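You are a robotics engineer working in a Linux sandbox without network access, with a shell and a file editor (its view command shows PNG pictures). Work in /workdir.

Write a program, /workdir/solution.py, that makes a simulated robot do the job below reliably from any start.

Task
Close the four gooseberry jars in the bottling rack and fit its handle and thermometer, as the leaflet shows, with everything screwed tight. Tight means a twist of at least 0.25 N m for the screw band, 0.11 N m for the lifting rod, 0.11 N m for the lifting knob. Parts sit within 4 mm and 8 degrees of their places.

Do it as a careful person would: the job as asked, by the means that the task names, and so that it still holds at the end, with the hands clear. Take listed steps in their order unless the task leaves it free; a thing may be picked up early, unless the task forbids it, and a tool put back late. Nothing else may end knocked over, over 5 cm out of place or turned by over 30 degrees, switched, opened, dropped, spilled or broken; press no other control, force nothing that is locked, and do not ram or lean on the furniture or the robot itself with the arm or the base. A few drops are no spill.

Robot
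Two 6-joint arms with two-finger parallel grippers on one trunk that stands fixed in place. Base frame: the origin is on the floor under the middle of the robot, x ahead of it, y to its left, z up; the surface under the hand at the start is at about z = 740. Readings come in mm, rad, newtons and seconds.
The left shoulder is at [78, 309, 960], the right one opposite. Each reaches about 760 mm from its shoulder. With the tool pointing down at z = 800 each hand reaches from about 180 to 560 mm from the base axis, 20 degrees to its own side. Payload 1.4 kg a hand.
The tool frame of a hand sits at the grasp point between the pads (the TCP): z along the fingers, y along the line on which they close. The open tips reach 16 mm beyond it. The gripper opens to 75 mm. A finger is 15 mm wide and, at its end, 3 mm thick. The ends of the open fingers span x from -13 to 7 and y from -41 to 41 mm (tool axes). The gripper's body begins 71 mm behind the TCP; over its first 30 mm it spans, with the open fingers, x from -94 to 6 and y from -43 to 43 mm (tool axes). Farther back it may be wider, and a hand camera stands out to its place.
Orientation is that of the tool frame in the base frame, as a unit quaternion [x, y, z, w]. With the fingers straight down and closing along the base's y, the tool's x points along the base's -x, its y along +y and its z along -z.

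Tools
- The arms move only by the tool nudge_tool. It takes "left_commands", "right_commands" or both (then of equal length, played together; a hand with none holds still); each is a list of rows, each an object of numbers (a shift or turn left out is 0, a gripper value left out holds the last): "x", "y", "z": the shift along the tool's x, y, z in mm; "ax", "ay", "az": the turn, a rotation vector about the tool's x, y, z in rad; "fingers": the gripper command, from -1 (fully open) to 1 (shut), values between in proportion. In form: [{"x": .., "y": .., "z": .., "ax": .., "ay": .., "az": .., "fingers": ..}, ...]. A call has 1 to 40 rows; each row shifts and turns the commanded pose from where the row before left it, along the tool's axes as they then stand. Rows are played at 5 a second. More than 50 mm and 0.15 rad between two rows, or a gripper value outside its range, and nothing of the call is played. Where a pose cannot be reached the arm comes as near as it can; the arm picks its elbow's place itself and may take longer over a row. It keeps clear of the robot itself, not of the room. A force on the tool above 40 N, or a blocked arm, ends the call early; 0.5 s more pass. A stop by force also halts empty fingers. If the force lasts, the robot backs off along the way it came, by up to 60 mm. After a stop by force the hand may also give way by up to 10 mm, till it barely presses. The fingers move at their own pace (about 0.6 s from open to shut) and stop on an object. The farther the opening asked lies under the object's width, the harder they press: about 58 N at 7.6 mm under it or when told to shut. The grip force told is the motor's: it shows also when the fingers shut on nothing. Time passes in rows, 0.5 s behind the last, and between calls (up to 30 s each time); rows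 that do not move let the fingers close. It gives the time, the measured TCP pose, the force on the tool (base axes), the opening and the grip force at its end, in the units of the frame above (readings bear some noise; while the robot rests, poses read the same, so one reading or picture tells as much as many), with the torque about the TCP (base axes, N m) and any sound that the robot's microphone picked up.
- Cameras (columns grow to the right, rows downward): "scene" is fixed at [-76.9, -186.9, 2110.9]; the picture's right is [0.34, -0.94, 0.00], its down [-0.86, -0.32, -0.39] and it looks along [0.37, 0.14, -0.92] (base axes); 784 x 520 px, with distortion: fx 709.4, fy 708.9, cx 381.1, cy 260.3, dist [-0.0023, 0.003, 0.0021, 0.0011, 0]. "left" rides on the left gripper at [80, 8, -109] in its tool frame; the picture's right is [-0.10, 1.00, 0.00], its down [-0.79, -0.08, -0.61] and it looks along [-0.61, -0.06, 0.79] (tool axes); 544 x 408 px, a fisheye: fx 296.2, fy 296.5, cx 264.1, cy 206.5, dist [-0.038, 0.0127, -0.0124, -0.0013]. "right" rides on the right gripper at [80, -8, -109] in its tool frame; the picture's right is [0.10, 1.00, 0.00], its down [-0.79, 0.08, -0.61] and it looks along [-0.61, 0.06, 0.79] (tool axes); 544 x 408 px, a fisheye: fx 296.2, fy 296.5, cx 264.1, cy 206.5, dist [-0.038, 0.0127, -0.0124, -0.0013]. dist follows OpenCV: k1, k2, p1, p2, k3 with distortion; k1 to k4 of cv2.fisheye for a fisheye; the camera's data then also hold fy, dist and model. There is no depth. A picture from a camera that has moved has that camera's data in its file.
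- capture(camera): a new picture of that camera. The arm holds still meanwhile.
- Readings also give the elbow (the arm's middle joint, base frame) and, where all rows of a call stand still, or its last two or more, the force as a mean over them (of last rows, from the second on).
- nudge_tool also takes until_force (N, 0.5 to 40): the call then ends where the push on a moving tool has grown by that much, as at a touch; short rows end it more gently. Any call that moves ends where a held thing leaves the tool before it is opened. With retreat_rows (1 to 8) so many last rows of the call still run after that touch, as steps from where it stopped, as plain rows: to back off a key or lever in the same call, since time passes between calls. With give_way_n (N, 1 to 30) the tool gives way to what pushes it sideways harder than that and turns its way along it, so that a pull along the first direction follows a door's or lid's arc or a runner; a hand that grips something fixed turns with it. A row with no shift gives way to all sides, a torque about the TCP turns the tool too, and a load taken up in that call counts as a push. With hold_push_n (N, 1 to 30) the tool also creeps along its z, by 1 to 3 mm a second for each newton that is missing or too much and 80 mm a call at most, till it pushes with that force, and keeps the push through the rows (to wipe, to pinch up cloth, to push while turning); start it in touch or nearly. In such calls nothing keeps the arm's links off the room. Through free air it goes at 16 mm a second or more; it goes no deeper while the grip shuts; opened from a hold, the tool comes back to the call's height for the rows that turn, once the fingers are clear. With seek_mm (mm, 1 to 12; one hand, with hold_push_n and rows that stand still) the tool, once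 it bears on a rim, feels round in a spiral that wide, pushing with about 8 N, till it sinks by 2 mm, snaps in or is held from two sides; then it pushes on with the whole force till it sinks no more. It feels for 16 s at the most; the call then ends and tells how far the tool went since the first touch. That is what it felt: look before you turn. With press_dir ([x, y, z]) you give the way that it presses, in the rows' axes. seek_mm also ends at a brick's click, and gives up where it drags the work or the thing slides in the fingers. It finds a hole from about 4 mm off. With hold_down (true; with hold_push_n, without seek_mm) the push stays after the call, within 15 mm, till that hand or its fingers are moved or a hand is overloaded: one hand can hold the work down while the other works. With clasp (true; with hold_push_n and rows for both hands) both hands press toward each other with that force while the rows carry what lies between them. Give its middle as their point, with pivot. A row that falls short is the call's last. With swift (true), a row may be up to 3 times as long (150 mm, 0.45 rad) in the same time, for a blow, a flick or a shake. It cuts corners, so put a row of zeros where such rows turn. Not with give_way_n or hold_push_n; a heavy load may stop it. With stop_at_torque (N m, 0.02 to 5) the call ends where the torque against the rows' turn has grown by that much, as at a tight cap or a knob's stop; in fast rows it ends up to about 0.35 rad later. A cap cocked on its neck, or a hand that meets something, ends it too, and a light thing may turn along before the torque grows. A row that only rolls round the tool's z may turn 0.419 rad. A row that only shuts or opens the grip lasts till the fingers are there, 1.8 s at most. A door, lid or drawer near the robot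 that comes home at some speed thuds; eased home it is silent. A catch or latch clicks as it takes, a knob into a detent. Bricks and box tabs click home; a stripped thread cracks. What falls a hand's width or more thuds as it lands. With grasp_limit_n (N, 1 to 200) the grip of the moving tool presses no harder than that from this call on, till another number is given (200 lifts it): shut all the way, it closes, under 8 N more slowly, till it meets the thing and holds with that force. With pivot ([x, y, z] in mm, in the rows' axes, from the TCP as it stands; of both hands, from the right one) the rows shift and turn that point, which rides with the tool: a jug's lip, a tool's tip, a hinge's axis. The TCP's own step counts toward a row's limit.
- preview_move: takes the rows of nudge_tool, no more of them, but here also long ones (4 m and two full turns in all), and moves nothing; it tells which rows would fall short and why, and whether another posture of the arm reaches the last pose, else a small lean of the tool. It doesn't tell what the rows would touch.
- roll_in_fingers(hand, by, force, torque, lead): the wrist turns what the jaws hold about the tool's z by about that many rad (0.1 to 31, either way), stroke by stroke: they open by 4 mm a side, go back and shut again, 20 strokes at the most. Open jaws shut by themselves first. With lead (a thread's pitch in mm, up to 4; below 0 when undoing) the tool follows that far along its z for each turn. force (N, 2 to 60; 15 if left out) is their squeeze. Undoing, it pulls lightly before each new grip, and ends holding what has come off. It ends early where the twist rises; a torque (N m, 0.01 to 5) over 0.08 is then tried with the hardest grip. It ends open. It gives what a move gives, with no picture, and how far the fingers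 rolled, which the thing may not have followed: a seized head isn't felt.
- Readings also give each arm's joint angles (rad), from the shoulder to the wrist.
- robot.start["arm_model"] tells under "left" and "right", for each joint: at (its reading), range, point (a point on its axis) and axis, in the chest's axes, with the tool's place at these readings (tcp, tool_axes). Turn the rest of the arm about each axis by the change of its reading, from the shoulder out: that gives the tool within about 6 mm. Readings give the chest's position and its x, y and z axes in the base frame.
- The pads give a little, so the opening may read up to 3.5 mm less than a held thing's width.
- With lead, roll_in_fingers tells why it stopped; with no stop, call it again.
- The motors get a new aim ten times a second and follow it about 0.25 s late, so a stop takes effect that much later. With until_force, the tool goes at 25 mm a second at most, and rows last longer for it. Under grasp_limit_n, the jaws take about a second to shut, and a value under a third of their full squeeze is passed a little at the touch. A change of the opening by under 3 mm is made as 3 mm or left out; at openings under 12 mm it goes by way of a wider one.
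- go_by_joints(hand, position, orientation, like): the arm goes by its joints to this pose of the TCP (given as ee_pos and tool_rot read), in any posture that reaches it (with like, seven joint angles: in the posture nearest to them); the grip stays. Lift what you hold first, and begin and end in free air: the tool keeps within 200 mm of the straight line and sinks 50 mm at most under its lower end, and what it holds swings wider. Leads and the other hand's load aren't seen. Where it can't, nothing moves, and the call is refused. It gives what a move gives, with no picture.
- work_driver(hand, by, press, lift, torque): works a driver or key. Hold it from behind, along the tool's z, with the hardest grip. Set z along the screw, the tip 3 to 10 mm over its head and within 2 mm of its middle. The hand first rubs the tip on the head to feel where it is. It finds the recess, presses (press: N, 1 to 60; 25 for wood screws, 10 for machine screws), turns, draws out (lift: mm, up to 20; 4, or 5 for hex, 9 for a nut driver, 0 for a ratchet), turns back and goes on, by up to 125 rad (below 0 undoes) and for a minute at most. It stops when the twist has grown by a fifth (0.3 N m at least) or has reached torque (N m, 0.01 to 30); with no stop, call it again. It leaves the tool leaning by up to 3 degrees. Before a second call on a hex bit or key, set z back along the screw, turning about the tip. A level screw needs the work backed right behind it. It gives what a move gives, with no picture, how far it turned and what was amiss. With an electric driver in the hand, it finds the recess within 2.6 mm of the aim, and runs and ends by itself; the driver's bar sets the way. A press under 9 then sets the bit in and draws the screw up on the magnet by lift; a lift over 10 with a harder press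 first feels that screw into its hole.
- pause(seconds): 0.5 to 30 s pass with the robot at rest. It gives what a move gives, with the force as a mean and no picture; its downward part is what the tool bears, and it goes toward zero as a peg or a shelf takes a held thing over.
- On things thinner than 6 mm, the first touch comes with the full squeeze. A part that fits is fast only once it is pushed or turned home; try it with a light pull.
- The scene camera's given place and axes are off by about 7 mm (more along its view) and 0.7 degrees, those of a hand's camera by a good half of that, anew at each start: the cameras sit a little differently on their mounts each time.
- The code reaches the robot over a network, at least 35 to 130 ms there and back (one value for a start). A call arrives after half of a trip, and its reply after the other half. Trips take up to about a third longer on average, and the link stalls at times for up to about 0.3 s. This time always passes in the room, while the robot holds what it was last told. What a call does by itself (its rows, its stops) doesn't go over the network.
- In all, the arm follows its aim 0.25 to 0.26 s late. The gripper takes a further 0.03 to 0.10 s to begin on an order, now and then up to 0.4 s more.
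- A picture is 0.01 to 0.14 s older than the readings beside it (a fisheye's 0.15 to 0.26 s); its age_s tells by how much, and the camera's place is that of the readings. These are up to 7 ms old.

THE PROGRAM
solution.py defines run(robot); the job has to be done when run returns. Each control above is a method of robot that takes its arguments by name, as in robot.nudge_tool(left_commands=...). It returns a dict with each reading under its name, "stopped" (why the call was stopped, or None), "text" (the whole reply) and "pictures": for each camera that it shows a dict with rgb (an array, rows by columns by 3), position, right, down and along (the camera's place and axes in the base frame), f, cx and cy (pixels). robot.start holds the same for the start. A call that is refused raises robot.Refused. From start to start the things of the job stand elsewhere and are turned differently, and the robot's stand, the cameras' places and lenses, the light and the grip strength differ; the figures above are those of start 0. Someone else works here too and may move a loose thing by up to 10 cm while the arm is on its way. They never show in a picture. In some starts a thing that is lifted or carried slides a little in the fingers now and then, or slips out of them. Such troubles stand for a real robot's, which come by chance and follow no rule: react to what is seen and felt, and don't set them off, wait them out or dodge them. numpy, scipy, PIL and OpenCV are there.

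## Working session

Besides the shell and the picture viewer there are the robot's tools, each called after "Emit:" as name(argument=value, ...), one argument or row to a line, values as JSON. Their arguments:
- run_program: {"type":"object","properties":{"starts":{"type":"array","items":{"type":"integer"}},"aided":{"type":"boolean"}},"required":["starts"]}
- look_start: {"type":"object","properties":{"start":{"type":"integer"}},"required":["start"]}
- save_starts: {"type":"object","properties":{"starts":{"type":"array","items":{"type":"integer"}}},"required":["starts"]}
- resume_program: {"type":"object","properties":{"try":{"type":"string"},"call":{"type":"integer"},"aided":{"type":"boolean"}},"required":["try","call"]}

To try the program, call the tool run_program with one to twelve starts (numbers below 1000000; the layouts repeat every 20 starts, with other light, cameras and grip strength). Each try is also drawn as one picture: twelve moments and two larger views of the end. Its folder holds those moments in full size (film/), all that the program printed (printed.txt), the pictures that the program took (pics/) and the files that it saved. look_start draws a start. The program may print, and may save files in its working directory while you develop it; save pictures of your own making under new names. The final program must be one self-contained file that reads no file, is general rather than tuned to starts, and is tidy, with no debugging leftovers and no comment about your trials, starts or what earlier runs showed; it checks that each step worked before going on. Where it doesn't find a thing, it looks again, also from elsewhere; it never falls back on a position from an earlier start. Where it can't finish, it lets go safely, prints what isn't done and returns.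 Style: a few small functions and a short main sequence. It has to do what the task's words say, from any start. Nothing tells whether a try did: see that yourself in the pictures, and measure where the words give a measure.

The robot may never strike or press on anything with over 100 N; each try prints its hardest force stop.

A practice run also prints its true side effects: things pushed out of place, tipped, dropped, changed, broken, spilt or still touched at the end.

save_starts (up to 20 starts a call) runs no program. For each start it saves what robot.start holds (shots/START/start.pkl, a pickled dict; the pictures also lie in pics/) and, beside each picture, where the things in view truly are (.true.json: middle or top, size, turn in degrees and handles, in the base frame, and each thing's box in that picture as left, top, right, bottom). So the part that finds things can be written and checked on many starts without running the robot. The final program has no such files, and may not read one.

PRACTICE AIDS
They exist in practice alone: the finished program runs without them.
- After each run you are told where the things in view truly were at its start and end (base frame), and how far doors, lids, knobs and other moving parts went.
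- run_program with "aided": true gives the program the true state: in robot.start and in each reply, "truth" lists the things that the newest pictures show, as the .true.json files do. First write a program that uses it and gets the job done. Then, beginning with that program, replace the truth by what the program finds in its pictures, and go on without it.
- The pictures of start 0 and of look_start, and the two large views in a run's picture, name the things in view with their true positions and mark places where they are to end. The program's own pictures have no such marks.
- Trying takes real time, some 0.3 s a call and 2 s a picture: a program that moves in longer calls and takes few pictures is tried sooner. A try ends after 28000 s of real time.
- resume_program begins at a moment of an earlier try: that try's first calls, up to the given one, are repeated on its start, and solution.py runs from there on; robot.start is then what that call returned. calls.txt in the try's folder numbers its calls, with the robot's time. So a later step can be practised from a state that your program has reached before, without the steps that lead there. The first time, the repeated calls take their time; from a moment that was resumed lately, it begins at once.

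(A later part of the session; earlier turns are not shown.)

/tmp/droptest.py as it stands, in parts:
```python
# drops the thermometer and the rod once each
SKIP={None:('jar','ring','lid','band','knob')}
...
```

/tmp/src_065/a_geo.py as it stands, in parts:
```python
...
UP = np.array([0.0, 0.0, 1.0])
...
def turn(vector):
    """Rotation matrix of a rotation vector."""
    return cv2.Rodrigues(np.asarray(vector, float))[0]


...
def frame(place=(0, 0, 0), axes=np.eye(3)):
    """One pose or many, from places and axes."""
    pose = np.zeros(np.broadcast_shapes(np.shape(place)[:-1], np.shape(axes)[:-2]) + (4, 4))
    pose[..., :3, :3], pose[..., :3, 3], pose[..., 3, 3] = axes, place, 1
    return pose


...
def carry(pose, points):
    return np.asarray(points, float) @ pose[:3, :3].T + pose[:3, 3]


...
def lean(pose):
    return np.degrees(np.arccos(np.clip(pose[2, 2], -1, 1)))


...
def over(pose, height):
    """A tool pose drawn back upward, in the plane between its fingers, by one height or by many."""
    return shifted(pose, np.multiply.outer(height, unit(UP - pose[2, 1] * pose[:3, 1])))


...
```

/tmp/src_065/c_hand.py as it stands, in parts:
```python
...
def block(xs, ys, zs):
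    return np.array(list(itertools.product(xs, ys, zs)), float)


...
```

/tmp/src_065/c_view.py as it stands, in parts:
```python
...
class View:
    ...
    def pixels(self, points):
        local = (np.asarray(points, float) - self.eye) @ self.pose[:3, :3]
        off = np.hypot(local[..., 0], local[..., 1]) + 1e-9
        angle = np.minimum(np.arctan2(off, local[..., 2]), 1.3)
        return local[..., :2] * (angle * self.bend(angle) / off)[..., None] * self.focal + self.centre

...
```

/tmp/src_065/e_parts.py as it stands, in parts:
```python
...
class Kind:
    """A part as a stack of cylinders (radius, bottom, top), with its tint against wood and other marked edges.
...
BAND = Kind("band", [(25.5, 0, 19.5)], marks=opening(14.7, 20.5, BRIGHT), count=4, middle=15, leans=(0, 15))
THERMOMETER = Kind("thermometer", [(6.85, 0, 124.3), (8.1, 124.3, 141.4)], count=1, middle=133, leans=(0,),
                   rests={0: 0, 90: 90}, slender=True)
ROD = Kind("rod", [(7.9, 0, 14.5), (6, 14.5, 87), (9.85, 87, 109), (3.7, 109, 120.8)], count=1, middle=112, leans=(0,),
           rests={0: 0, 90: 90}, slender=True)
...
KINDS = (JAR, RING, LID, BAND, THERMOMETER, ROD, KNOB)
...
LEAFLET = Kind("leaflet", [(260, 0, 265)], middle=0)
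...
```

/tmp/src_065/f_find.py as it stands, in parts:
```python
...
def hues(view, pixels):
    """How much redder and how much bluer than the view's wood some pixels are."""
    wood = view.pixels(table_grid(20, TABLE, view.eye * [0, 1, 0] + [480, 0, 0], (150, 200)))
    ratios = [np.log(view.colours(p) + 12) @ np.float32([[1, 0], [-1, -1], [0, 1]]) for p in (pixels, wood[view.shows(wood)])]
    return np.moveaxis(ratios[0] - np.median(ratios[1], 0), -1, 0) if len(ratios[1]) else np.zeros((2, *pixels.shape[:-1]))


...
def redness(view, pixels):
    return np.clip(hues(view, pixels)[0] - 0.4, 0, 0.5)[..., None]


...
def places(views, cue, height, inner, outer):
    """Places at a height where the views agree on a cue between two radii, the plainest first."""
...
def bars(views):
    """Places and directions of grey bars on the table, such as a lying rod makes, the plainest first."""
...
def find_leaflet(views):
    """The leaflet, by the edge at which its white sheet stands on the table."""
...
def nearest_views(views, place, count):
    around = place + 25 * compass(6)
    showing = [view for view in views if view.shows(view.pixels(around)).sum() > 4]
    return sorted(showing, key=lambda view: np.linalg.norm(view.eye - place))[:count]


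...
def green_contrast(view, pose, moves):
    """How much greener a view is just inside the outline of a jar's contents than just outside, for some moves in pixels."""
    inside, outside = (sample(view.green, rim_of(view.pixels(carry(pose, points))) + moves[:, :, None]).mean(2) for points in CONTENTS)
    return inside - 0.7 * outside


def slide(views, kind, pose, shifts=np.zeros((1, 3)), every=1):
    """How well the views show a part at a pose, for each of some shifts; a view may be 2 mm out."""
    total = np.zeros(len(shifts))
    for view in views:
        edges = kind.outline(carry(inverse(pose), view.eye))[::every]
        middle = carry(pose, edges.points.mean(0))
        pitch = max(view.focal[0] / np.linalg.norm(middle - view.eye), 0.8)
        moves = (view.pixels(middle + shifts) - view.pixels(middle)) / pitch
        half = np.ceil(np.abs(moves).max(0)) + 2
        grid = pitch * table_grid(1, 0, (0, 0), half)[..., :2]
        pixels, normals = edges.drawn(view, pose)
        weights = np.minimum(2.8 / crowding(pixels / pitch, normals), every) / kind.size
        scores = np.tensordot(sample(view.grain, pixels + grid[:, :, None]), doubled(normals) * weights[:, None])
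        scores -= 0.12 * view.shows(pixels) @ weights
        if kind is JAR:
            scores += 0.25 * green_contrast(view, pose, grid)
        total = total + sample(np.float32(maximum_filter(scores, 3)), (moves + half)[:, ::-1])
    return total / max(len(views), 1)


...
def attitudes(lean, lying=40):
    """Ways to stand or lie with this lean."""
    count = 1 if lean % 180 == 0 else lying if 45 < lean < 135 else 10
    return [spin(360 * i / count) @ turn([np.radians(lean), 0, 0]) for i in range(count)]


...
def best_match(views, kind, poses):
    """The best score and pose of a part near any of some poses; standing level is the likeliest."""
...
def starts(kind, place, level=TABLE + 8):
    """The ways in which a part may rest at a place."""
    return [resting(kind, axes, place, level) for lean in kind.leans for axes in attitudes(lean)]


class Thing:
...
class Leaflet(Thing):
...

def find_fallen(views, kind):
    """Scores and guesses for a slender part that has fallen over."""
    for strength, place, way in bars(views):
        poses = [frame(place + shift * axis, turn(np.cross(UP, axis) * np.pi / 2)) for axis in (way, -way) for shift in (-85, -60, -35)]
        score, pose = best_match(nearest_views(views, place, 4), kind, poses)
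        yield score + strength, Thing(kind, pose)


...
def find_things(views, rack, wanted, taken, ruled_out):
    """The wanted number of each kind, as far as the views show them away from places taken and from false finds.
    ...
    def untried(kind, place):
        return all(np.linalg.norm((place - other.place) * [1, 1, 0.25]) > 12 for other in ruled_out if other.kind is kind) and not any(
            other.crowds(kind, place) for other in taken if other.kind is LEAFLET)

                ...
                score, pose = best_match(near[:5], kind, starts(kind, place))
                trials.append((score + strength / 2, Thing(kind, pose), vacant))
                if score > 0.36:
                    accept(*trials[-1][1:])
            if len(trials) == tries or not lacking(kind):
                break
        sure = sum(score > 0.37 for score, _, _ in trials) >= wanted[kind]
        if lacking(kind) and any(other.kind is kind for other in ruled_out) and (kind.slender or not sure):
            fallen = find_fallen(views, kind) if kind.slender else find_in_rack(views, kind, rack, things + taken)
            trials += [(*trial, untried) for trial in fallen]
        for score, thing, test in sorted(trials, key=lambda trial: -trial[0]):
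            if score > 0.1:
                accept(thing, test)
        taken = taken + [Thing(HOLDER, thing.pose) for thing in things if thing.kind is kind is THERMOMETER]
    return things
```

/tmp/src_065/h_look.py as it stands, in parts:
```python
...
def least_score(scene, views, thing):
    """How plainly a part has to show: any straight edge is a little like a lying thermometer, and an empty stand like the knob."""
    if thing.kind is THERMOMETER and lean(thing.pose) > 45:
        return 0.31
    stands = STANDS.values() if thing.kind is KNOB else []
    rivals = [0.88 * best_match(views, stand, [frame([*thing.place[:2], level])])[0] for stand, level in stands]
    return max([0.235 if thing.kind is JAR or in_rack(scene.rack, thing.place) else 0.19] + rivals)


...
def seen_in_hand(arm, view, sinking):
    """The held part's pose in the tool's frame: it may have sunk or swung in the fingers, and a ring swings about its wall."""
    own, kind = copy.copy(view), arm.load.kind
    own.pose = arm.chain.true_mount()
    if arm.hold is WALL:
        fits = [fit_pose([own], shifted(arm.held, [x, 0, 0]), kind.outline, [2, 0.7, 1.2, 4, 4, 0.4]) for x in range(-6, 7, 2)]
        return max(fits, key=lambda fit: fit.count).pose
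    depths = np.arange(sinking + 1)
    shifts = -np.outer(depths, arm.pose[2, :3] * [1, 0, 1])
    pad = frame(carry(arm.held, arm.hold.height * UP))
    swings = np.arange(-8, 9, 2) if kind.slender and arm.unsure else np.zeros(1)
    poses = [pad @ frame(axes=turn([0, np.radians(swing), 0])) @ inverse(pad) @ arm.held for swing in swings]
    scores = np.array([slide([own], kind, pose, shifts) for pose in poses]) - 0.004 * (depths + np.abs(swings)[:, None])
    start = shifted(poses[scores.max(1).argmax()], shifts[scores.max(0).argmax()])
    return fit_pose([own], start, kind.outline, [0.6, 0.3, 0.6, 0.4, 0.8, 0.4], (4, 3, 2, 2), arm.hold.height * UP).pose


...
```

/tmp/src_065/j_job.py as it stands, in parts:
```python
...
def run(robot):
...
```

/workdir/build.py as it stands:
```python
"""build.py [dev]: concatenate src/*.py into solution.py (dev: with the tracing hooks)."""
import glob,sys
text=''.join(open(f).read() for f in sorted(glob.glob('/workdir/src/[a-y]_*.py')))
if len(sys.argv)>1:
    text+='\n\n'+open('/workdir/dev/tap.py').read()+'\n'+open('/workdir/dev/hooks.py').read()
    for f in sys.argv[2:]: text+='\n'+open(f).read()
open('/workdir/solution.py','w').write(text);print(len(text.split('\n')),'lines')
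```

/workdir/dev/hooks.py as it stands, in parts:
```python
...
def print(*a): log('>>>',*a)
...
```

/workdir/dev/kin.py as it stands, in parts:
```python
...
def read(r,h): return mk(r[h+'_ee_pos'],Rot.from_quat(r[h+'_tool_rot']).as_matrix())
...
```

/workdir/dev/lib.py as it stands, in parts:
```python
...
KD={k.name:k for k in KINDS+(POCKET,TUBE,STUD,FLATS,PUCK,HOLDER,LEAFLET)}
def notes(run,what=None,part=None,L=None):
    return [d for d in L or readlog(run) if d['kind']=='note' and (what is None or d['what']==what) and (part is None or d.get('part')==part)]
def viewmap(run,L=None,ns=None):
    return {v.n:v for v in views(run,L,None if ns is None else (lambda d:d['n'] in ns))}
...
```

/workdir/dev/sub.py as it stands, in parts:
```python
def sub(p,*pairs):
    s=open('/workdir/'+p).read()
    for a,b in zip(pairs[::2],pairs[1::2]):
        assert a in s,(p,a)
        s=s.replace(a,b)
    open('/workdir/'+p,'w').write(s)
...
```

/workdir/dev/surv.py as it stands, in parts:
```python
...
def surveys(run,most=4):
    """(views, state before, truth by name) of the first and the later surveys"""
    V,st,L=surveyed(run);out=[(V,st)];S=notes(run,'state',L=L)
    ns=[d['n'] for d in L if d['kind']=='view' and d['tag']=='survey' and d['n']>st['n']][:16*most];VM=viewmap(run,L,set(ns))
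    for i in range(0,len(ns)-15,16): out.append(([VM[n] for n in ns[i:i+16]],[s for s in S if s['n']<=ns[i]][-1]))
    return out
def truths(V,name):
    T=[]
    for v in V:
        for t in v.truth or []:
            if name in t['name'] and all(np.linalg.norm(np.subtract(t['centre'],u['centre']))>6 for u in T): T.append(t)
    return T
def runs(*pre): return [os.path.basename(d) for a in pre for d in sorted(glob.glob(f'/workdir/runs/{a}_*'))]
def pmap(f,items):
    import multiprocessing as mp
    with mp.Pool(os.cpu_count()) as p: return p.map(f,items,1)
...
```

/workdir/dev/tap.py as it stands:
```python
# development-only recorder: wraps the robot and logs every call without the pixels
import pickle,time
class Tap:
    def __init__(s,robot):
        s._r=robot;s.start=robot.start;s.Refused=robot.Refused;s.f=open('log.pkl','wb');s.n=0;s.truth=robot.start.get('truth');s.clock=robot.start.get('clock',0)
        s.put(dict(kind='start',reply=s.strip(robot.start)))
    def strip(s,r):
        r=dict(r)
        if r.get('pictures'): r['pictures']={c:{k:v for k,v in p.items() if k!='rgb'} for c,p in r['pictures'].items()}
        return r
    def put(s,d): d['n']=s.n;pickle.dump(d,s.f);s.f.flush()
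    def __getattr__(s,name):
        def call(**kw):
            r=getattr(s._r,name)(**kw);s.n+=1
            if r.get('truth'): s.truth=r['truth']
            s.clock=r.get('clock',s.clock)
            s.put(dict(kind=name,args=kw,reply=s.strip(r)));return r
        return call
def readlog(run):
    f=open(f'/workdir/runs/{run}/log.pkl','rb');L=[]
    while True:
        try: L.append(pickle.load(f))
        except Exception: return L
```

```bash
cd /workdir && for r in runs/063_* runs/064_start69; do echo "#### $r"; awk '/== thermometer/{f=1} /== rod/{f=0} f' $r/trace.txt | grep -E "inspect|leg|load|seated|>>>|PUT|STOCK" | sed 's/ elbow [0-9. ]*//; s/moved \[[^]]*\]//; s/thermometer/T/g; s/pad \[[^]]*\] \[[^]]*\]//' | cut -c12-140 | head -22; done | head -120; cat /tmp/droptest.py
```

```text
#### runs/063_start20
inspect T l [508.2 240.1 750.8] lean 0.0 yaw -0  score 0.36
  leg l hold 0 cost 2.5 to [515.9 -75.9 748. ]
  load w 15.6 [-0.1  2.   0.1] share 0.56 
>>> DROPPED T [502.7 213.2 962.1]
>>> Trying again: dropped.
inspect FAIL T [510.2 212.5 882.6] [0.0, array([495.5, 217.1, 739. ]), 0] 
>>> Trying again: the T is not where it was.
STOCK the(393,221,89)
inspect T l [526.5 213.6 755.3] lean 89.0 yaw -2  score 0.51
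  leg l hold 1 cost 5.6 to [361.6 164.2 750. ]
  load w 12.5 [ 0.2 -0.   0.4] share 0.69 
  load w 12.5 [ 0.1 -0.   0.2] share 0.75 
>>> Trying again: the left hand has met something on its way down.
  load w 12.5 [ 0.1 -0.2  0.1] share 0.65 
  PUT DOWN T [384.1 300.1 895.8] lean 4
inspect FAIL T [384.1 300.1 895.8] [0.0, array([392.9, 305.9, 773. ]), 0] 
>>> Trying again: the T is not where it was.
STOCK the(282,364,94) kno(361,393,0)
inspect T l [325.4 239.  757.7] lean 93.5 yaw 19  score 0.44
  leg l hold 1 cost 6.6 to [361.6 164.2 750. ]
  load w 12.9 [ 0.  -1.9 -0.1] share 0.59 
  load w 12.9 [ 0.   0.2 -0.1] share 0.53 
#### runs/063_start21
inspect T l [511.9 283.6 750.3] lean 0.0 yaw -0  score 0.34
  leg l hold 0 cost 2.0 to [510.3 -69.2 748. ]
  load w 16.0 [ 0.2 -1.4 -0.2] share 0.38 
>>> DROPPED T [502.6 188.6 950.9]
>>> Trying again: dropped.
inspect FAIL T [509.2 188.7 881.9] [0.0, array([493.4, 202.3, 738.9]), 0] 
>>> Trying again: the T is not where it was.
STOCK the(389,163,87)
inspect T l [519.8 190.7 755.4] lean 87.9 yaw -6  score 0.41
  leg l hold 1 cost 59.0 to [362.9 210.1 750. ]
  load w 12.5 [ 0.3 -0.3  0.5] share 0.54 
  load w 12.5 [-0.  -0.5 -0. ] share 0.55 
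>>> Trying again: the left hand has met something on its way down.
  load w 12.5 [-0.1 -0.6 -0.2] share 0.68 
  PUT DOWN T [324.5 343.5 895.3] lean 4
inspect FAIL T [324.5 343.5 895.3] [0.0, array([333.3, 336.5, 778.5]), 0] 
>>> Trying again: the T is not where it was.
STOCK the(280,435,91)
inspect T l [280.6 444.6 751.3] lean 84.7 yaw 5  score 0.37
  leg l hold 0 cost 2.9 to [510.3 -69.2 748. ]
>>> Trying again: the fingers did not get the T.
inspect T l [287.2 302.7 754.9] lean 93.3 yaw 4  score 0.34
#### runs/063_start23
inspect T l [557.4 186.8 750.9] lean 0.0 yaw -0  score 0.39
  leg l hold 0 cost 3.1 to [ 545.7 -128.7  748. ]
  load w 15.6 [-0.1 -2.1  0.2] share 0.59 
>>> DROPPED T [539.1 115.1 944.2]
>>> Trying again: dropped.
inspect FAIL T [547.7 112.5 881.6] [0.0, array([537.8, 124.2, 756.9]), 0] 
>>> Trying again: the T is not where it was.
STOCK the(443,85,88)
inspect T l [576.2  76.  762.2] lean 90.8 yaw -2  score 0.38
  leg l hold 1 cost 55.0 to [410.9 110.2 750. ]
  load w 12.5 [ 0.  -6.2  0.1] share 0.23 
  load w 12.5 [0.1 0.5 0.1] share 0.42 
  PUT DOWN T [411.4 111.  880.7] lean 1
inspect FAIL T [411.4 111.  880.7] [0.0, array([401.9, 112.9, 763.2]), 0] 
>>> Trying again: the T is not where it was.
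STOCK lid(485,118,0) the(355,53,90)
inspect T l [395.1 175.6 754.9] lean 81.5 yaw -17  score 0.43
  leg l hold 0 cost 4.5 to [ 545.7 -128.7  748. ]
  load w 15.6 [-0.   2.   0.1] share 0.71 
  load w 15.6 [-0.1 -0.   0.1] share 0.69 
  seated 0.36 [ 0.4  2.6 -0.3] 
#### runs/063_start24
inspect T l [512.6 375.6 747. ] lean 0.0 yaw -0  score 0.29
  leg l hold 0 cost 0.3 to [483.9  40.9 748. ]
  load w 15.6 [-0.3  4.6  0.1] share 0.55 
>>> DROPPED T [500.6 335.5 947.4]
>>> Trying again: dropped.
inspect FAIL T [503.4 335.6 882.9] [0.0, array([506.3, 331. , 742. ]), 0] 
>>> Trying again: the T is not where it was.
STOCK the(386,353,88)
inspect T l [513.  333.7 758.3] lean 89.9 yaw 21  score 0.39
  leg l hold 1 cost 5.9 to [360.3 301.5 750. ]
  load w 12.6 [ 0.  -3.8  0. ] share 0.39 
  load w 12.6 [0.1 0.2 0.1] share 0.36 
>>> Trying again: the left hand has met something on its way down.
  load w 12.7 [-0.  -0.1 -0. ] share 0.44 
>>> Trying again: the left hand has met something on its way down.
  load w 12.7 [0.  0.2 0. ] share 0.43 
>>> Trying again: the left hand has met something on its way down.
  load w 12.7 [-0.1 -0.2 -0.1] share 0.38 
  PUT DOWN T [362.5 302.4 886.2] lean 2
inspect FAIL T [362.5 302.4 886.2] [0.0, array([358.8, 288.4, 761.5]), 0] 
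>>> Trying again: the T is not where it was.
STOCK the(352,215,94)
#### runs/063_start25
inspect T l [559.6 185.9 748.6] lean 0.0 yaw -0  score 0.37
  leg l hold 0 cost 3.1 to [ 536.  -132.6  748. ]
  load w 15.8 [-0.   2.1  0.1] share 0.60 
>>> DROPPED T [545.  170.1 945.2]
>>> Trying again: dropped.
inspect FAIL T [553.1 166.3 882.5] [0.0, array([567.6, 171.3, 763.9]), 0] 
>>> Trying again: the T is not where it was.
STOCK the(462,243,88)
inspect T l [509.8 120.  754.7] lean 88.8 yaw 21  score 0.5
  leg l hold 1 cost 5.6 to [410.3 110.9 750. ]
  load w 12.7 [0.1 0.1 0.2] share 0.73 
  load w 12.7 [-0.1 -0.  -0.1] share 0.82 
>>> Trying again: the left hand has met something on its way down.
  load w 12.7 [-0.  -0.2 -0.1] share 0.82 
>>> Trying again: the left hand has met something on its way down.
  load w 12.7 [0.  0.1 0. ] share 0.86 
>>> Trying again: the left hand has met something on its way down.
  load w 12.7 [-0.  -0.2 -0. ] share 0.84 
>>> Trying again: the left hand has met something on its way down.
  load w 12.7 [0.  0.1 0. ] share 0.84 
>>> Trying again: the left hand has met something on its way down.
  load w 12.7 [ 0.  -0.4  0. ] share 0.82 
#### runs/063_start26
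inspect T l [556.8 487.7 750.2] lean 0.0 yaw -0  score 0.35
  leg l hold 0 cost 0.8 to [549.5 134.8 748. ]
  load w 15.9 [-0.4  3.8  0.2] share 0.46 
>>> DROPPED T [554.9 424.8 963.7]
>>> Trying again: dropped.
# drops the thermometer and the rod once each
SKIP={None:('jar','ring','lid','band','knob')}
_put_in=put_in;DONE=set();rng=np.random.default_rng(max(START,0))
def put_in(s,arm,seat):
    K=seat.kind
    if K in DONE: return _put_in(s,arm,seat)
    DONE.add(K);share=rng.uniform(.0,.35);p=shifted(arm.pose,(seat.pose[:3,3]-arm.load.pose[:3,3])*[share,share,0]+20*UP)
    a=rng.uniform(-1,1);p=nudged(p,np.r_[0,0,0,.2*np.sin(a),-.2*np.cos(a),0])
    travel(s,arm,p,rest=1);arm.grip(40);arm.wait(1);arm.grip(0);log('>>> DROPPED',K.name,arm.pose[:3,3]);raise Trouble('dropped')
def tighten(s,thing,seat): log('>>> TIGHTEN')
```

```bash
cd /workdir && cp -r src /tmp/src_065b && cat > /tmp/a.py <<'E'
from surv import *
NEW=Kind("thermometer", [(6.8, 47.5, 124.3), (8.1, 124.3, 141.4)], bulk=[(6.85, 0, 124.3), (8.1, 124.3, 141.4)], count=1, middle=133, leans=(0,),rests={0: 0, 90: 90}, slender=True)
def red(V,pose): return np.mean([np.median(hues(v,v.pixels(carry(pose,block([-3,0,3],[-3,0,3],[129,133,137]))))[0]) for v in V])
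def one(run):
    L=readlog(run);I=notes(run,'inspect','thermometer',L)[:7];out=[]
    VM=viewmap(run,L,[n for i in I for n in i['views']])
    for k,i in enumerate(I):
        V=[VM[n] for n in i['views']];p=i['pose'];o=[]
        for K in (THERMOMETER,NEW):
            t=Thing(K,p);poses=[p]+starts(K,t.place)
            if lean(p)>35: poses+=[p@frame(l*UP,turn([np.pi,0,0])) for l in K.length+np.array([-15,15])]
            s,q=best_match(V,K,poses);o.append(f'{s:.2f} l{lean(q):3.0f} r{red(V,q):5.2f} {np.round(Thing(K,q).place).astype(int)}')
        if k or run[2]=='5': out.append(f"{run[2]}_{run[-2:]} {i['n']:4d} {'ok' if i['ok'] else '--'} "+' | '.join(o))
    return out
R=runs('063')+['064_start69','065_start81','065_start90']
for o in pmap(one,R): print(*[l for l in o if not (' l  0' in l and '--' in l)],sep='\n')
E
time dev/py /tmp/a.py
```

```text
3_20  129 ok 0.51 l 89 r 0.83 [394 222 758] | 0.50 l 89 r 0.83 [394 222 758]
3_20  197 ok 0.43 l 94 r 0.97 [285 365 750] | 0.39 l 92 r 0.96 [285 365 750]
3_20  225 ok 0.41 l 93 r 1.01 [423 341 765] | 0.43 l 92 r 1.01 [423 340 765]
3_20  254 ok 0.40 l 89 r 0.81 [313  25 773] | 0.40 l 90 r 0.81 [313  25 773]
3_21  127 ok 0.42 l 88 r 1.06 [390 163 760] | 0.46 l 88 r 1.05 [390 163 760]
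3_21  196 ok 0.42 l 92 r 0.97 [281 437 750] | 0.43 l 93 r 0.97 [281 437 750]
3_21  210 ok 0.31 l 94 r 0.17 [279 433 750] | 0.32 l 94 r 0.14 [275 423 757]
3_21  232 ok 0.45 l 93 r 0.97 [322 409 764] | 0.34 l 89 r 0.97 [322 410 763]
3_23  130 ok 0.38 l 91 r 1.10 [444  86 760] | 0.38 l 90 r 1.10 [444  86 760]
3_23  195 ok 0.42 l 81 r 1.08 [354  51 775] | 0.41 l 81 r 1.08 [354  51 775]
3_24  127 ok 0.38 l 90 r 0.69 [381 353 759] | 0.42 l 90 r 0.70 [382 353 758]
3_24  207 ok 0.39 l 92 r 1.18 [350 213 777] | 0.39 l 92 r 1.18 [350 213 777]
3_24  277 ok 0.22 l 95 r 0.13 [618 307 723] | 0.22 l 99 r 0.13 [622 312 716]
3_25  131 ok 0.50 l 89 r 0.78 [462 244 757] | 0.50 l 89 r 0.77 [462 244 757]
3_26  131 ok 0.50 l 88 r 0.73 [461 492 760] | 0.46 l 87 r 0.72 [461 492 760]
3_28  127 ok 0.35 l 89 r 0.99 [445  42 758] | 0.33 l 90 r-0.09 [523 152 762]
3_28  139 ok 0.41 l 88 r 0.99 [445  42 759] | 0.39 l 89 r 0.98 [445  42 759]
3_28  157 ok 0.35 l 93 r 1.12 [445  40 760] | 0.37 l 93 r 1.12 [445  40 760]
3_28  176 ok 0.37 l 91 r 0.95 [453  39 758] | 0.35 l 90 r 0.94 [453  38 758]
3_28  193 ok 0.29 l 98 r 0.08 [461  35 738] | 0.31 l 90 r 0.35 [449  45 766]
3_29  128 -- 0.15 l 80 r 0.02 [531 388 773] | 0.18 l 82 r 0.16 [550 398 765]
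3_29  164 ok 0.29 l 92 r 0.09 [660 148 742] | 0.22 l 87 r 0.03 [667   9 746]
3_29  181 ok 0.30 l 88 r-0.01 [700  40 729] | 0.28 l 88 r-0.01 [696  -4 732]
3_29  185 ok 0.29 l 89 r-0.01 [706  34 728] | 0.24 l 90 r-0.02 [709   9 727]
3_29  189 ok 0.26 l 87 r 0.01 [688  36 738] | 0.23 l 88 r 0.01 [684  35 740]
4_69 1442 -- 0.23 l 91 r-0.18 [508 122 739] | 0.20 l 89 r-0.13 [524 119 741]
4_69 1480 -- 0.21 l 86 r-0.12 [340  15 753] | 0.24 l 85 r-0.06 [349  11 742]
4_69 1517 -- 0.18 l 92 r 0.13 [342  97 745] | 0.17 l 88 r 0.15 [341  87 748]
4_69 1555 -- 0.12 l 86 r-0.08 [369 149 763] | 0.13 l100 r-0.01 [507 141 736]
4_69 1594 -- 0.24 l 88 r 0.03 [673  62 742] | 0.22 l 87 r 0.03 [669  50 746]
5_81  884 ok 0.35 l  0 r 1.08 [512 280 883] | 0.43 l  0 r 1.08 [512 280 882]
5_81  987 -- 0.27 l 87 r-0.33 [ 354 -133  748] | 0.26 l 91 r-0.19 [ 476 -151  753]
5_81 1025 -- 0.26 l 90 r 0.05 [ 323 -109  749] | 0.20 l 94 r 0.15 [356  -1 728]
5_81 1062 -- 0.26 l 87 r-0.01 [ 345 -139  755] | 0.24 l 90 r-0.34 [ 489 -151  750]
5_81 1101 -- 0.11 l 95 r-0.07 [513 560 743] | 0.10 l 99 r-0.07 [512 559 746]
5_90  876 ok 0.33 l  0 r 1.08 [555 299 881] | 0.39 l  0 r 1.09 [555 299 881]
5_90  950 -- 0.24 l 92 r-0.24 [366  51 748] | 0.23 l 88 r-0.28 [357 -73 751]
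5_90  987 -- 0.23 l 89 r-0.22 [357  26 758] | 0.21 l 92 r-0.29 [363  33 749]
5_90 1024 -- 0.27 l 93 r-0.25 [ 490 -106  747] | 0.23 l 90 r-0.29 [476 -96 732]
5_90 1061 -- 0.23 l 88 r 0.01 [641 178 750] | 0.18 l 90 r 0.02 [645 223 745]
5_90 1099 -- 0.18 l 86 r 0.11 [339  55 744] | 0.18 l 93 r 0.11 [341 -67 738]
real	0m19.819s
user	0m35.154s
sys	0m0.559s
```

```bash
cd /workdir && cat > /tmp/e.py <<'E'
from sub import *
sub('src/e_parts.py','''THERMOMETER = Kind("thermometer", [(6.85, 0, 124.3), (8.1, 124.3, 141.4)], count=1, middle=133, leans=(0,),
                   rests={0: 0, 90: 90}, slender=True)''','''THERMOMETER = Kind("thermometer", [(6.8, 47.5, 124.3), (8.1, 124.3, 141.4)], bulk=[(6.85, 0, 124.3), (8.1, 124.3, 141.4)],
                   count=1, middle=133, leans=(0,), rests={0: 0, 90: 90}, slender=True)''')
sub('src/f_find.py','''            scores += 0.25 * green_contrast(view, pose, grid)
''','''            scores += 0.25 * green_contrast(view, pose, grid)
        if kind is THERMOMETER:
            scores -= 0.2 * np.maximum(1 - 6 * redness(view, view.pixels(carry(pose, kind.middle * UP)) + grid)[..., 0], 0)
''','''def find_fallen(views, kind):
    """Scores and guesses for a slender part that has fallen over."""
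    for strength, place, way in bars(views):
        poses = [frame(place + shift * axis, turn(np.cross(UP, axis) * np.pi / 2)) for axis in (way, -way) for shift in (-85, -60, -35)]
        score, pose = best_match(nearest_views(views, place, 4), kind, poses)
        yield score + strength, Thing(kind, pose)
''','''def find_fallen(views, kind, untried):
    """Scores and guesses for a slender part that has fallen over: the rod makes a grey bar, and the thermometer has a red cap."""
    if kind is ROD:
        guesses = [(strength, place, [frame(place + shift * axis, turn(np.cross(UP, axis) * np.pi / 2))
                                      for axis in (way, -way) for shift in (-85, -60, -35)]) for strength, place, way in bars(views)]
    else:
        guesses = [(strength, place, [frame(place, axes) @ frame(-kind.middle * UP) for axes in attitudes(lean)])
                   for height, lean in ((15, 90), (45, 75), (75, 60), (105, 42))
                   for strength, place in [cap for cap in places(views, redness, height, 0, 10) if untried(kind, cap[1])][:2]]
    for strength, place, poses in guesses:
        score, pose = best_match(nearest_views(views, place, 4), kind, poses)
        yield score + strength, Thing(kind, pose)
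''','find_fallen(views, kind) if','find_fallen(views, kind, untried) if')
sub('src/h_look.py','''    """How plainly a part has to show: any straight edge is a little like a lying thermometer, and an empty stand like the knob."""
    if thing.kind is THERMOMETER and lean(thing.pose) > 45:
        return 0.31
''','''    """How plainly a part has to show; an empty stand is a little like the knob."""
''','if kind.slender and arm.unsure else','if kind is ROD and arm.unsure else')
E
dev/py /tmp/e.py; cat > /tmp/a.py <<'E'
from surv import *
def one(run):
    out=[];L=readlog(run);I=notes(run,'inspect','thermometer',L)[:5]
    VM=viewmap(run,L,[n for i in I for n in i['views']]);o=[];K=THERMOMETER
    for k,i in enumerate(I):
        V=[VM[n] for n in i['views']];p=i['pose'];t=Thing(K,p);poses=[p]+starts(K,t.place)
        if lean(p)>35: poses+=[p@frame(l*UP,turn([np.pi,0,0])) for l in K.length+np.array([-15,15])]
        s,q=best_match(V,K,poses);o.append(f"{i['n']}:{s:.2f}/l{lean(q):.0f}")
    out.append(run+' '+' '.join(o))
    for V,st in surveys(run,2)[1:]:
        if st['part']!='thermometer': continue
        taken=[(Leaflet if k=='leaflet' else Thing)(KD[k],p) for k,p in st['loose']+st['fixed'] if k!='thermometer']
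        if not any(t.kind is LEAFLET for t in taken): taken.append(find_leaflet(V))
        t0=time.time();T=find_things(V,st['rack'],{k:int(k is K) for k in KINDS},taken,[Thing(K,frame([0,0,0]))])
        out.append(f'   {V[0].n} '+' '.join(f'{t.place.round()} c{carry(t.pose,70*UP).round()} l{lean(t.pose):.0f}' for t in T)+f' {time.time()-t0:.0f}s '+str([(t['centre'],t['tilt']) for t in truths(V,'thermometer')]))
    return out
R=runs('063')+['064_start69','065_start81','065_start90']
for o in pmap(one,R): print(*o,sep='\n')
E
time dev/py /tmp/a.py
```

```text
063_start20 71:0.42/l0 92:0.00/l0 129:0.47/l89 161:0.00/l0 197:0.39/l92
   94 [393. 221. 758.] c[456. 216. 756.] l88 9s []
   163 [282. 364. 751.] c[300. 304. 760.] l98 9s []
063_start21 71:0.43/l0 91:0.00/l0 127:0.46/l88 159:0.00/l0 196:0.43/l93
   93 [389. 163. 758.] c[451. 176. 758.] l89 9s []
   161 [280. 434. 751.] c[285. 372. 753.] l92 9s []
063_start23 71:0.45/l0 92:0.00/l0 130:0.38/l90 157:0.00/l0 195:0.41/l81
   95 [444.  87. 758.] c[507.  81. 759.] l91 9s []
   160 [355.  52. 771.] c[374. 112. 765.] l85 9s []
063_start24 71:0.38/l0 90:0.00/l0 127:0.38/l90 170:0.00/l0 207:0.39/l92
   92 [387. 354. 753.] c[449. 344. 751.] l88 9s []
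   172 [345. 216. 781.] c[359. 277. 782.] l91 8s []
063_start25 72:0.46/l0 93:0.00/l0 131:0.25/l91
   95 [462. 243. 755.] c[486. 185. 753.] l88 8s []
063_start26 71:0.44/l0 93:0.00/l0 131:0.38/l87
   95 [462. 495. 753.] c[514. 459. 757.] l94 8s []
063_start28 71:0.43/l0 91:0.00/l0 127:0.32/l89 139:0.39/l89 157:0.37/l93
   93 [445.  41. 758.] c[482.  92. 757.] l89 9s []
063_start29 71:0.46/l0 91:0.00/l0 128:0.00/l101 164:0.00/l87 181:0.00/l89
   93 [435. 381. 750.] c[453. 321. 753.] l93 9s []
   130 [434. 381. 748.] c[496. 393. 750.] l92 9s []
064_start69 1371:0.45/l0 1404:0.00/l0 1442:0.00/l97 1480:0.00/l85 1517:0.00/l86
065_start81 884:0.43/l0 949:0.19/l0 987:0.00/l94 1025:0.00/l91 1062:0.00/l85
   952 [510. -67. 868.] c[528. -91. 813.] l29 8s [([522.0, -70.0, 811.0], 13)]
   990 [511. -67. 867.] c[529. -89. 811.] l27 9s [([522.0, -70.0, 811.0], 13)]
065_start90 876:0.39/l0 911:0.00/l0 950:0.00/l88 987:0.00/l89 1024:0.00/l90
   914 [513. -43. 796.] c[567. -65. 772.] l68 6s [([573.0, -77.0, 772.0], 68)]
   952 [512. -43. 797.] c[566. -65. 773.] l68 7s [([573.0, -77.0, 772.0], 68)]
real	1m26.606s
user	2m47.556s
sys	0m1.056s
```

```bash
cd /workdir && diff -r /tmp/src_065b src | head -70; cat src/d_rack.py | sed -n 1,110p
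```

```text
diff -r /tmp/src_065b/e_parts.py src/e_parts.py
82,83c82,83
< THERMOMETER = Kind("thermometer", [(6.85, 0, 124.3), (8.1, 124.3, 141.4)], count=1, middle=133, leans=(0,),
<                    rests={0: 0, 90: 90}, slender=True)
---
> THERMOMETER = Kind("thermometer", [(6.8, 47.5, 124.3), (8.1, 124.3, 141.4)], bulk=[(6.85, 0, 124.3), (8.1, 124.3, 141.4)],
>                    count=1, middle=133, leans=(0,), rests={0: 0, 90: 90}, slender=True)
diff -r /tmp/src_065b/f_find.py src/f_find.py
163a164,165
>         if kind is THERMOMETER:
>             scores -= 0.2 * np.maximum(1 - 6 * redness(view, view.pixels(carry(pose, kind.middle * UP)) + grid)[..., 0], 0)
301,304c303,312
< def find_fallen(views, kind):
<     """Scores and guesses for a slender part that has fallen over."""
<     for strength, place, way in bars(views):
<         poses = [frame(place + shift * axis, turn(np.cross(UP, axis) * np.pi / 2)) for axis in (way, -way) for shift in (-85, -60, -35)]
---
> def find_fallen(views, kind, untried):
>     """Scores and guesses for a slender part that has fallen over: the rod makes a grey bar, and the thermometer has a red cap."""
>     if kind is ROD:
>         guesses = [(strength, place, [frame(place + shift * axis, turn(np.cross(UP, axis) * np.pi / 2))
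>                                       for axis in (way, -way) for shift in (-85, -60, -35)]) for strength, place, way in bars(views)]
>     else:
>         guesses = [(strength, place, [frame(place, axes) @ frame(-kind.middle * UP) for axes in attitudes(lean)])
>                    for height, lean in ((15, 90), (45, 75), (75, 60), (105, 42))
>                    for strength, place in [cap for cap in places(views, redness, height, 0, 10) if untried(kind, cap[1])][:2]]
>     for strength, place, poses in guesses:
354c362
<             fallen = find_fallen(views, kind) if kind.slender else find_in_rack(views, kind, rack, things + taken)
---
>             fallen = find_fallen(views, kind, untried) if kind.slender else find_in_rack(views, kind, rack, things + taken)
diff -r /tmp/src_065b/h_look.py src/h_look.py
145,147c145
<     """How plainly a part has to show: any straight edge is a little like a lying thermometer, and an empty stand like the knob."""
<     if thing.kind is THERMOMETER and lean(thing.pose) > 45:
<         return 0.31
---
>     """How plainly a part has to show; an empty stand is a little like the knob."""
185c183
<     swings = np.arange(-8, 9, 2) if kind.slender and arm.unsure else np.zeros(1)
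---
>     swings = np.arange(-8, 9, 2) if kind is ROD and arm.unsure else np.zeros(1)


# ---------------------------------------------------------------- the rack

POCKETS = 47.25 * np.array([[1, -1, 0], [1, 1, 0], [-1, -1, 0], [-1, 1, 0]])
SLEEVE = np.array([75.4, 0, 0])
PLATE, RIM = 6.3, 27.9


def circle(centre, radius, change, count=32):
    out = compass(count)
    return Edges(centre + radius * out, np.cross(UP, out), out, change)


def hexagon(centre, apothem, change, count=6):
    out = np.repeat(compass(6, 30), count, 0)
    along = np.cross(UP, out)
    spots = np.tile(np.linspace(-0.42, 0.42, count), 6)[:, None] * apothem
    return Edges(centre + apothem * out + spots * along, along, out, change)


def facing(edges, eye):
    return (unit(eye - edges.points) * edges.across).sum(1)


def rack_outline(eye, filled=()):
    """The pockets' rims and the plate's far sides, less what the pockets, the sleeve and jars in them hide.

    With jars in, the feet of the near sides make up for what is hidden."""
    out = np.repeat(compass(4), 20, 0)
    along = np.cross(UP, out)
    plate = Edges(out * [89.75, 87.75, 0] + np.tile(np.linspace(-62, 62, 20), 4)[:, None] * along + PLATE * UP, along, out, WARM)
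    edges = plate[facing(plate, eye) < 0]
    if filled:
        edges += plate[facing(plate, eye) > 0].moved(-PLATE * UP)
    for index, pocket in enumerate(POCKETS):
        outer, inner = hexagon(pocket + RIM * UP, 30.15, -BRIGHT), hexagon(pocket + RIM * UP, 26.95, BRIGHT)
        edges += outer[facing(outer, eye) > 0.15]
        foot = hexagon(pocket + PLATE * UP, 30.15, BRIGHT)
        edges += foot[facing(foot, eye) > 0.15] if index in filled else inner[facing(inner, eye) < -0.15]
    sight = unit(eye - edges.points)
    heights = np.arange(9, 100, 3.0)
    passing = edges.points[:, None] + sight[:, None] * ((heights - edges.points[:, 2:]) / sight[:, 2:])[..., None]
    blocked = (np.linalg.norm((passing - SLEEVE)[..., :2], axis=2) < 12) & (heights < 52)
    for index, pocket in enumerate(POCKETS):
        inside = ((passing - pocket) @ compass(6, 30).T).max(2)
        blocked |= (inside < (30 if filled else 32)) & (heights < RIM) | (inside < 28) & (index in filled)
    return edges[~(blocked & (heights > edges.points[:, 2:] + 1.5)).any(1)]


def blueness(rgb):
    return (rgb[..., 2] - rgb[..., 0]) / (rgb[..., 2] + rgb[..., 0] + 20)


def table_grid(step, height, near=(450, 0), half=(300, 650)):
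    x, y = np.meshgrid(*(np.arange(c - h, c + h + 1e-6, step) for c, h in zip(near[:2], half)), indexing="ij")
    return np.stack([x, y, np.full(x.shape, float(height))], -1)


def disc_mean(image, radius):
    kernel = np.float32(np.hypot(*np.ogrid[-int(radius):int(radius) + 1, -int(radius):int(radius) + 1]) <= radius)
    return cv2.filter2D(np.float32(image), -1, kernel / kernel.sum())


def rack_guess(view):
    """The place on the table that is bluest against its surroundings, and how plainly."""
    grid = table_grid(4, TABLE + 14, (460, 0), (220, 400))
    pixels = view.pixels(grid)
    blue = blueness(view.colours(pixels))
    blue = np.minimum(np.where(view.shows(pixels), blue, np.median(blue[view.shows(pixels)])), 0.2)
    inner = disc_mean(blue, 22)
    score = inner - (disc_mean(blue, 34) * 34 ** 2 - disc_mean(blue, 27) * 27 ** 2) / (34 ** 2 - 27 ** 2)
    score += disc_mean(blue > 0.1, 22) / 4
    return score.max(), frame([*grid.reshape(-1, 3)[score.argmax(), :2], TABLE])


def edge_score(view, pose, edges, shifts, reach):
    """How well the edges are met when their picture is shifted by each of some pixel offsets."""
    pixels, normals = edges.drawn(view, pose)
    moved = pixels + shifts[:, None]
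    steps = step_sizes(view.colours(moved + reach * normals) - view.colours(moved - reach * normals), edges.change)
    return (np.tanh(steps / 15) * view.shows(moved)).mean(1)


def spot_rack(view, guess, doubt, yaws=(0,), scales=(1,), outline=rack_outline):
    """The rack's pose as one view has it; the guess may be off by doubt pixels."""
    loose = [30, 30, 30, 6, 6, 6]
    shifts = table_grid(2, 0, (0, 0), (doubt, doubt))[..., :2].reshape(-1, 2)
    trials = []
    for yaw in yaws:
        for scale in scales:
            pose = frame(view.eye + scale * (guess[:3, 3] - view.eye), spin(yaw) @ guess[:3, :3])
            scores = edge_score(view, pose, outline(carry(inverse(pose), view.eye)), shifts, 1.5)
            ray = view.rays(view.pixels(pose[:3, 3]) + shifts[scores.argmax()])
            swing = turn(np.cross(unit(pose[:3, 3] - view.eye), ray))
            trials.append((scores.max(), frame(view.eye + swing @ (pose[:3, 3] - view.eye), swing @ pose[:3, :3])))
    trials.sort(key=lambda trial: -trial[0])
    fits = [fit_pose([view], pose, outline, loose, (6, 5, 4, 3, 2, 2)) for _, pose in trials[:3]]
    return max(fits, key=lambda fit: fit.count)


# ---------------------------------------------------------------- calibration

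class Sighting:
    """The rack's pose in a hand camera's frame, with the joint angles at the time."""

    def __init__(self, view, fit):
        self.angles, self.local = view.angles, inverse(view.pose) @ fit.pose
        noise = np.linalg.inv(fit.information * 4 + 1e-6 * np.eye(6)) + np.diag(np.r_[[0.3] * 3, np.radians([0.07] * 3)] ** 2)
        self.whiten = np.linalg.cholesky(np.linalg.inv(noise)).T
```

```bash
cd /workdir && ls -d runs/0{49,59,60,64,65}_* | wc -l; for r in runs/0{49,5[0-9],60,64,65}_*; do [ -f $r/trace.txt ] && awk -v r=${r#runs/} '/ == /{k=$4;c++} /RACK found/&&!/found \[0. 0. 0.\]/{print r,k,c,$1,$5,$6,$7,$8,$9}' $r/trace.txt; done | cut -c1-100; echo; for r in runs/0{59,60,64,65}_*; do awk -v r=${r#runs/} '/ == /{k=$4;c++} /no longer under|is not where it was/&&!(k in s){s[k]=1;printf "%s:%s%d ",substr(r,10),k,c}' $r/trace.txt; done; echo
```

```text
48
049_start15 band 14 1122 [1.1 0.2 0. ][0. 0.
049_start15 knob 19 1677 [-0.3 -1.6 -0.1][-0. -0. 0.1]
049_start2 band 12 989 [-0.6 -0.6 0.3][ 0. 0.
049_start2 band 12 999 [-0. 0.2 -0. ][ 0.
049_start2 band 12 1069 [ 0.2 0.5 -0.1][-0. 0.
049_start6 band 16 786 [-0. 0.6 0.1][-0. 0. -0.2]
049_start7 jar 2 137 [-0.3 -0.5 -0. ][-0. 0.
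049_start7 lid 11 546 [0.4 0.1 0.1][ 0. -0.
049_start7 thermometer 17 938 [ 0.2 1. -0.1][-0. 0.
049_start9 jar 2 111 [ 1.4 -0.9 0.1][0. 0.
049_start9 ring 5 240 [-1.4 0.9 -0. ][-0. -0.
054_start40 ring 8 398 [ 0.1 -0.7 -0.1][-0. 0.
054_start41 jar 2 111 [0.6 0.3 0. ][0. 0.
054_start41 jar 4 167 [-0.4 -0.3 0.1][-0. 0. -0.2]
054_start43 ring 7 321 [-0.6 0.8 0. ][-0. 0.
054_start43 ring 7 329 [0.3 0.4 0. ][ 0.
054_start45 ring 5 232 [-0.1 -0.1 -0.1][ 0. 0.
054_start45 ring 5 240 [-0. -0.2 0.1][-0. 0. 0.]
054_start45 ring 5 248 [-0.1 0.3 -0. ][ 0.
054_start45 ring 5 268 [ 0.2 -0.2 -0. ][-0.
054_start53 ring 6 577 [ 1.4 -0.5 0.1][0. 0.
054_start54 jar 4 162 [0.3 0. 0.1][0. 0. 0.]
054_start54 ring 5 219 [ 0.4 0.5 -0.1][-0. -0.
054_start54 ring 5 233 [-0.1 -2.2 -0.1][-0. 0. -0.9]
054_start54 ring 5 241 [0.2 2. 0.2][0. 0. 0.8]
059_start22 ring 7 442 [-0.5 -0.3 0.1][ 0. 0.
059_start22 ring 7 464 [0.1 0.3 0. ][ 0.
059_start22 ring 7 485 [-0.1 -0.3 -0. ][-0. 0.
059_start22 ring 7 495 [ 0.1 -0.1 -0. ][
059_start22 ring 7 516 [0.2 1.2 0. ][-0. -0.
059_start22 ring 7 538 [-0.1 -1.1 0. ][ 0.
059_start30 jar 4 171 [ 0.2 -0.4 0. ][
059_start31 ring 7 465 [-0. 0. -0.][0. 0. 0.]
059_start34 band 14 724 [0.6 1.2 0. ][ 0.
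059_start34 band 14 734 [1.2 2.3 0. ][ 0.
059_start34 band 14 766 [-0.4 -0.3 -0.1][-0. -0. 0.1]
059_start34 band 14 935 [-1.4 -3.2 0.1][0. 0. 0.1]
059_start34 band 14 1040 [ 1.3 2.8 -0.1][-0. -0.
059_start34 rod 18 2675 [-1.9 -3. 0.1][ 0. 0.
059_start35 band 13 606 [ 4.6 -0.6 -0. ][-0.
059_start35 band 13 673 [-4.9 0.4 0. ][ 0.
059_start35 band 13 702 [ 0. -0.3 -0. ][-0.
059_start53 ring 6 419 [ 0.4 -0.9 0.1][ 0.
060_start22 lid 12 693 [ 5.2 -2.7 0. ][
060_start22 lid 12 724 [-5.5 4.3 0. ][0. 0.
060_start32 jar 4 285 [-25.2 38.3 0. ][ 0.

20:jar3 22:jar3 22:ring7 27:knob19 30:knob19 31:jar3 34:band14 34:rod18 53:ring6 20:jar2 22:lid11 22:rod18 23:band13 23:rod18 28:rod18 32:lid11 34:rod18 37:jar3 37:ring8 39:jar1 53:jar1 53:lid11 53:rod18 64:ring5 65:ring8 65:knob19 66:jar4 67:jar4 69:ring8 69:lid9 69:thermometer15 70:jar3 71:ring5 75:jar4 78:ring5 81:thermometer17 83:knob19 87:jar3 87:ring6 90:thermometer17 94:ring5 94:lid12 97:ring8 97:lid11 
```

```bash
cd /workdir && for s in 94 97; do grep -B7 -A4 "did not get the lid" runs/065_start$s/trace.txt | sed 's/ elbow [0-9. ]*//' | cut -c1-165; echo; done | head -48; grep -h -B6 -A3 "did not get the knob" runs/06[45]_*/trace.txt | sed 's/ elbow [0-9. ]*//' | cut -c1-150 | head -24
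```

```text
 528   856 == lid cpu 188
 533   867 inspect lid l [392.4 185.3 745.2] lean 36.5 yaw -2 moved [0.1 0.7 3. ] score 0.35truth[391.0, 192.0, 755.0]731.0 y164.0 t35
 533   867   leg l hold 0 cost 2.9 to [ 491.  -221.2  813. ]
 535   872   refine [ 0.  -0.1 -0.1][ 0.6 -0.2  0.1] score 0.14 share 0.53 truth[391.0, 192.0, 755.0]731.0 y164.0 t35
 535   872   refine [-0.1 -0.  -0. ][ 0.  0. -0.] score 0.13 share 0.40 truth[391.0, 192.0, 755.0]731.0 y164.0 t35
 540   878   at l pitch 55 [ 1.1 -0.1 -0.1][ 0.3 -0.5  0.1] F [-0.1 -0.3  1.1]
 541   879   let go w 34.2
 544   882 >>> Trying again: the fingers did not get the lid.
 549   894 inspect lid r [389.8 187.2 748.3] lean 32.6 yaw 2 moved [-6.   0.7  3.7] score 0.29truth[388.0, 194.0, 755.0]729.0 y169.0 t35
 549   894   leg r hold 0 cost 2.2 to [ 491.  -221.2  813. ]
 551   898   refine [-0.1 -0.   0. ][-0.1 -0.1  0. ] score 0.11 share 0.49 truth[388.0, 194.0, 755.0]729.0 y169.0 t35
 551   898   refine [ 0.2 -0.1 -0. ][-0.  0. -0.] score 0.11 share 0.39 truth[388.0, 194.0, 755.0]729.0 y169.0 t35
 558   905   at r pitch 50 [-0.3  0.7 -0.2][0.5 0.1 0.1] F [ 1.5  1.4 -0.1]
 559   907   let go w 33.8
 562   910 >>> Trying again: the fingers did not get the lid.
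 566   915 inspect lid r [387.8 188.8 746.2] lean 22.5 yaw -8 moved [ 1.6  0.4 -1.1] score 0.23truth[390.0, 194.0, 754.0]734.0 y160.0 t21
 566   915   leg r hold 0 cost 3.3 to [ 491.  -221.2  813. ]
 568   918   refine [ 0.2  0.1 -0.2][ 0.3  0.3 -0.1] score 0.10 share 0.44 truth[390.0, 194.0, 754.0]734.0 y160.0 t21
 568   918   refine [ 0.2 -0.5 -0.1][ 0.  0. -0.] score 0.10 share 0.42 truth[390.0, 194.0, 754.0]734.0 y160.0 t21

 555   973 == lid cpu 184
 559   981 inspect lid l [361.2 254.2 750.7] lean 0.0 yaw -0 moved [ 0.4 -2.1  0.9] score 0.41truth[360.0, 258.0, 761.0]750.0 y-90.0 t0
 559   981   leg l hold 0 cost 0.1 to [348.4 -29.2 813. ]
 561   986   refine [ 0.4  0.1 -0.1][-0. -0.  0.] score 0.22 share 0.63 truth[360.0, 258.0, 761.0]750.0 y-90.0 t0
 561   986   refine [-0.   0.4  0. ][-0. -0. -0.] score 0.21 share 0.59 truth[360.0, 258.0, 761.0]750.0 y-90.0 t0
 566   991   at l pitch 5 [-0.  -0.7  0.1][ 0.2 -0.  -0.2] F [ 1.3 -0.4 -0.2]
 567   994   let go w 0.0
 570   997 >>> Trying again: the fingers did not get the lid.
 574  1004 inspect FAIL lid [361.6 254.8 762.7] [0.07, array([372.3, 276.6, 736. ]), 48] 
 574  1004 >>> Trying again: the lid is not where it was.
 607  1040 STOCK lid(414,239,0)
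 611  1051 inspect lid l [414.1 239.6 750.4] lean 0.0 yaw -0 moved [0.3 0.2 0.8] score 0.38truth[413.0, 243.0, 761.0]750.0 y-93.0 t0

1091  2178 inspect knob l [733.  144.1 782. ] lean 115.0 yaw -16 moved [9.6 1.9 1.7] score 0.21
1091  2178   leg l hold 1 cost 9.5 to [340.  175.9 775. ]
1093  2214   refine [-0.8 -0.4 -0.2][ 0.1  1.2 -1.6] score 0.02 share 0.33 
1093  2214   refine [-0.1 -0.1 -0.1][-0. -0. -0.] score 0.02 share 0.24 
1100  2222   at l pitch 145 [ 2.2 -0.6  4.3][-0.1 -0.8 -0.2] F [-0.9  1.   2.3]
1101  2224   let go w 0.0
1104  2228 >>> Trying again: the fingers did not get the knob.
1140  2275 inspect knob l [378.7 423.2 739.8] lean 0.0 yaw -0 moved [-3.5 -1.3  7.8] score 0.36
1140  2275   leg l hold 0 cost 0.2 to [475.2 142.7 876. ]
1142  2279   refine [ 0.   0.  -0.1][ 0. -0. -0.] score 0.22 share 0.43 
--
1173  2330 inspect knob l [269.3  84.6 764.3] lean 5.7 yaw 0 moved [-22.3  10.4  13.9] score 0.28
1173  2330   leg l hold 0 cost 0.2 to [475.2 142.7 876. ]
1175  2334   refine [0.1 0.2 0.1][-0.6  0.   0. ] score 0.18 share 0.44 
1175  2334   refine [0.2 0.3 0. ][-0. -0. -0.] score 0.21 share 0.43 
1182  2342   at l pitch 10 [-3.4 -1.3  3.4][-0.2  0.7  0. ] F [-4.9 -1.6 10.4]
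1183  2348   let go w 33.1
1186  2351 >>> Trying again: the fingers did not get the knob.
1190  2357 inspect knob l [274.2  84.3 765.8] lean 14.2 yaw -2 moved [-0.8 -0.5  0.9] score 0.29
1190  2357   leg l hold 0 cost 0.8 to [475.2 142.7 876. ]
1192  2363   refine [-0.1  0.1  0.1][-0.1  0.1 -0. ] score 0.07 share 0.38 
```

```bash
cd /workdir
python build.py dev && python -c "import ast;ast.parse(open('/workdir/solution.py').read())" && cp -r src /tmp/src_066
```

```text
2261 lines
```

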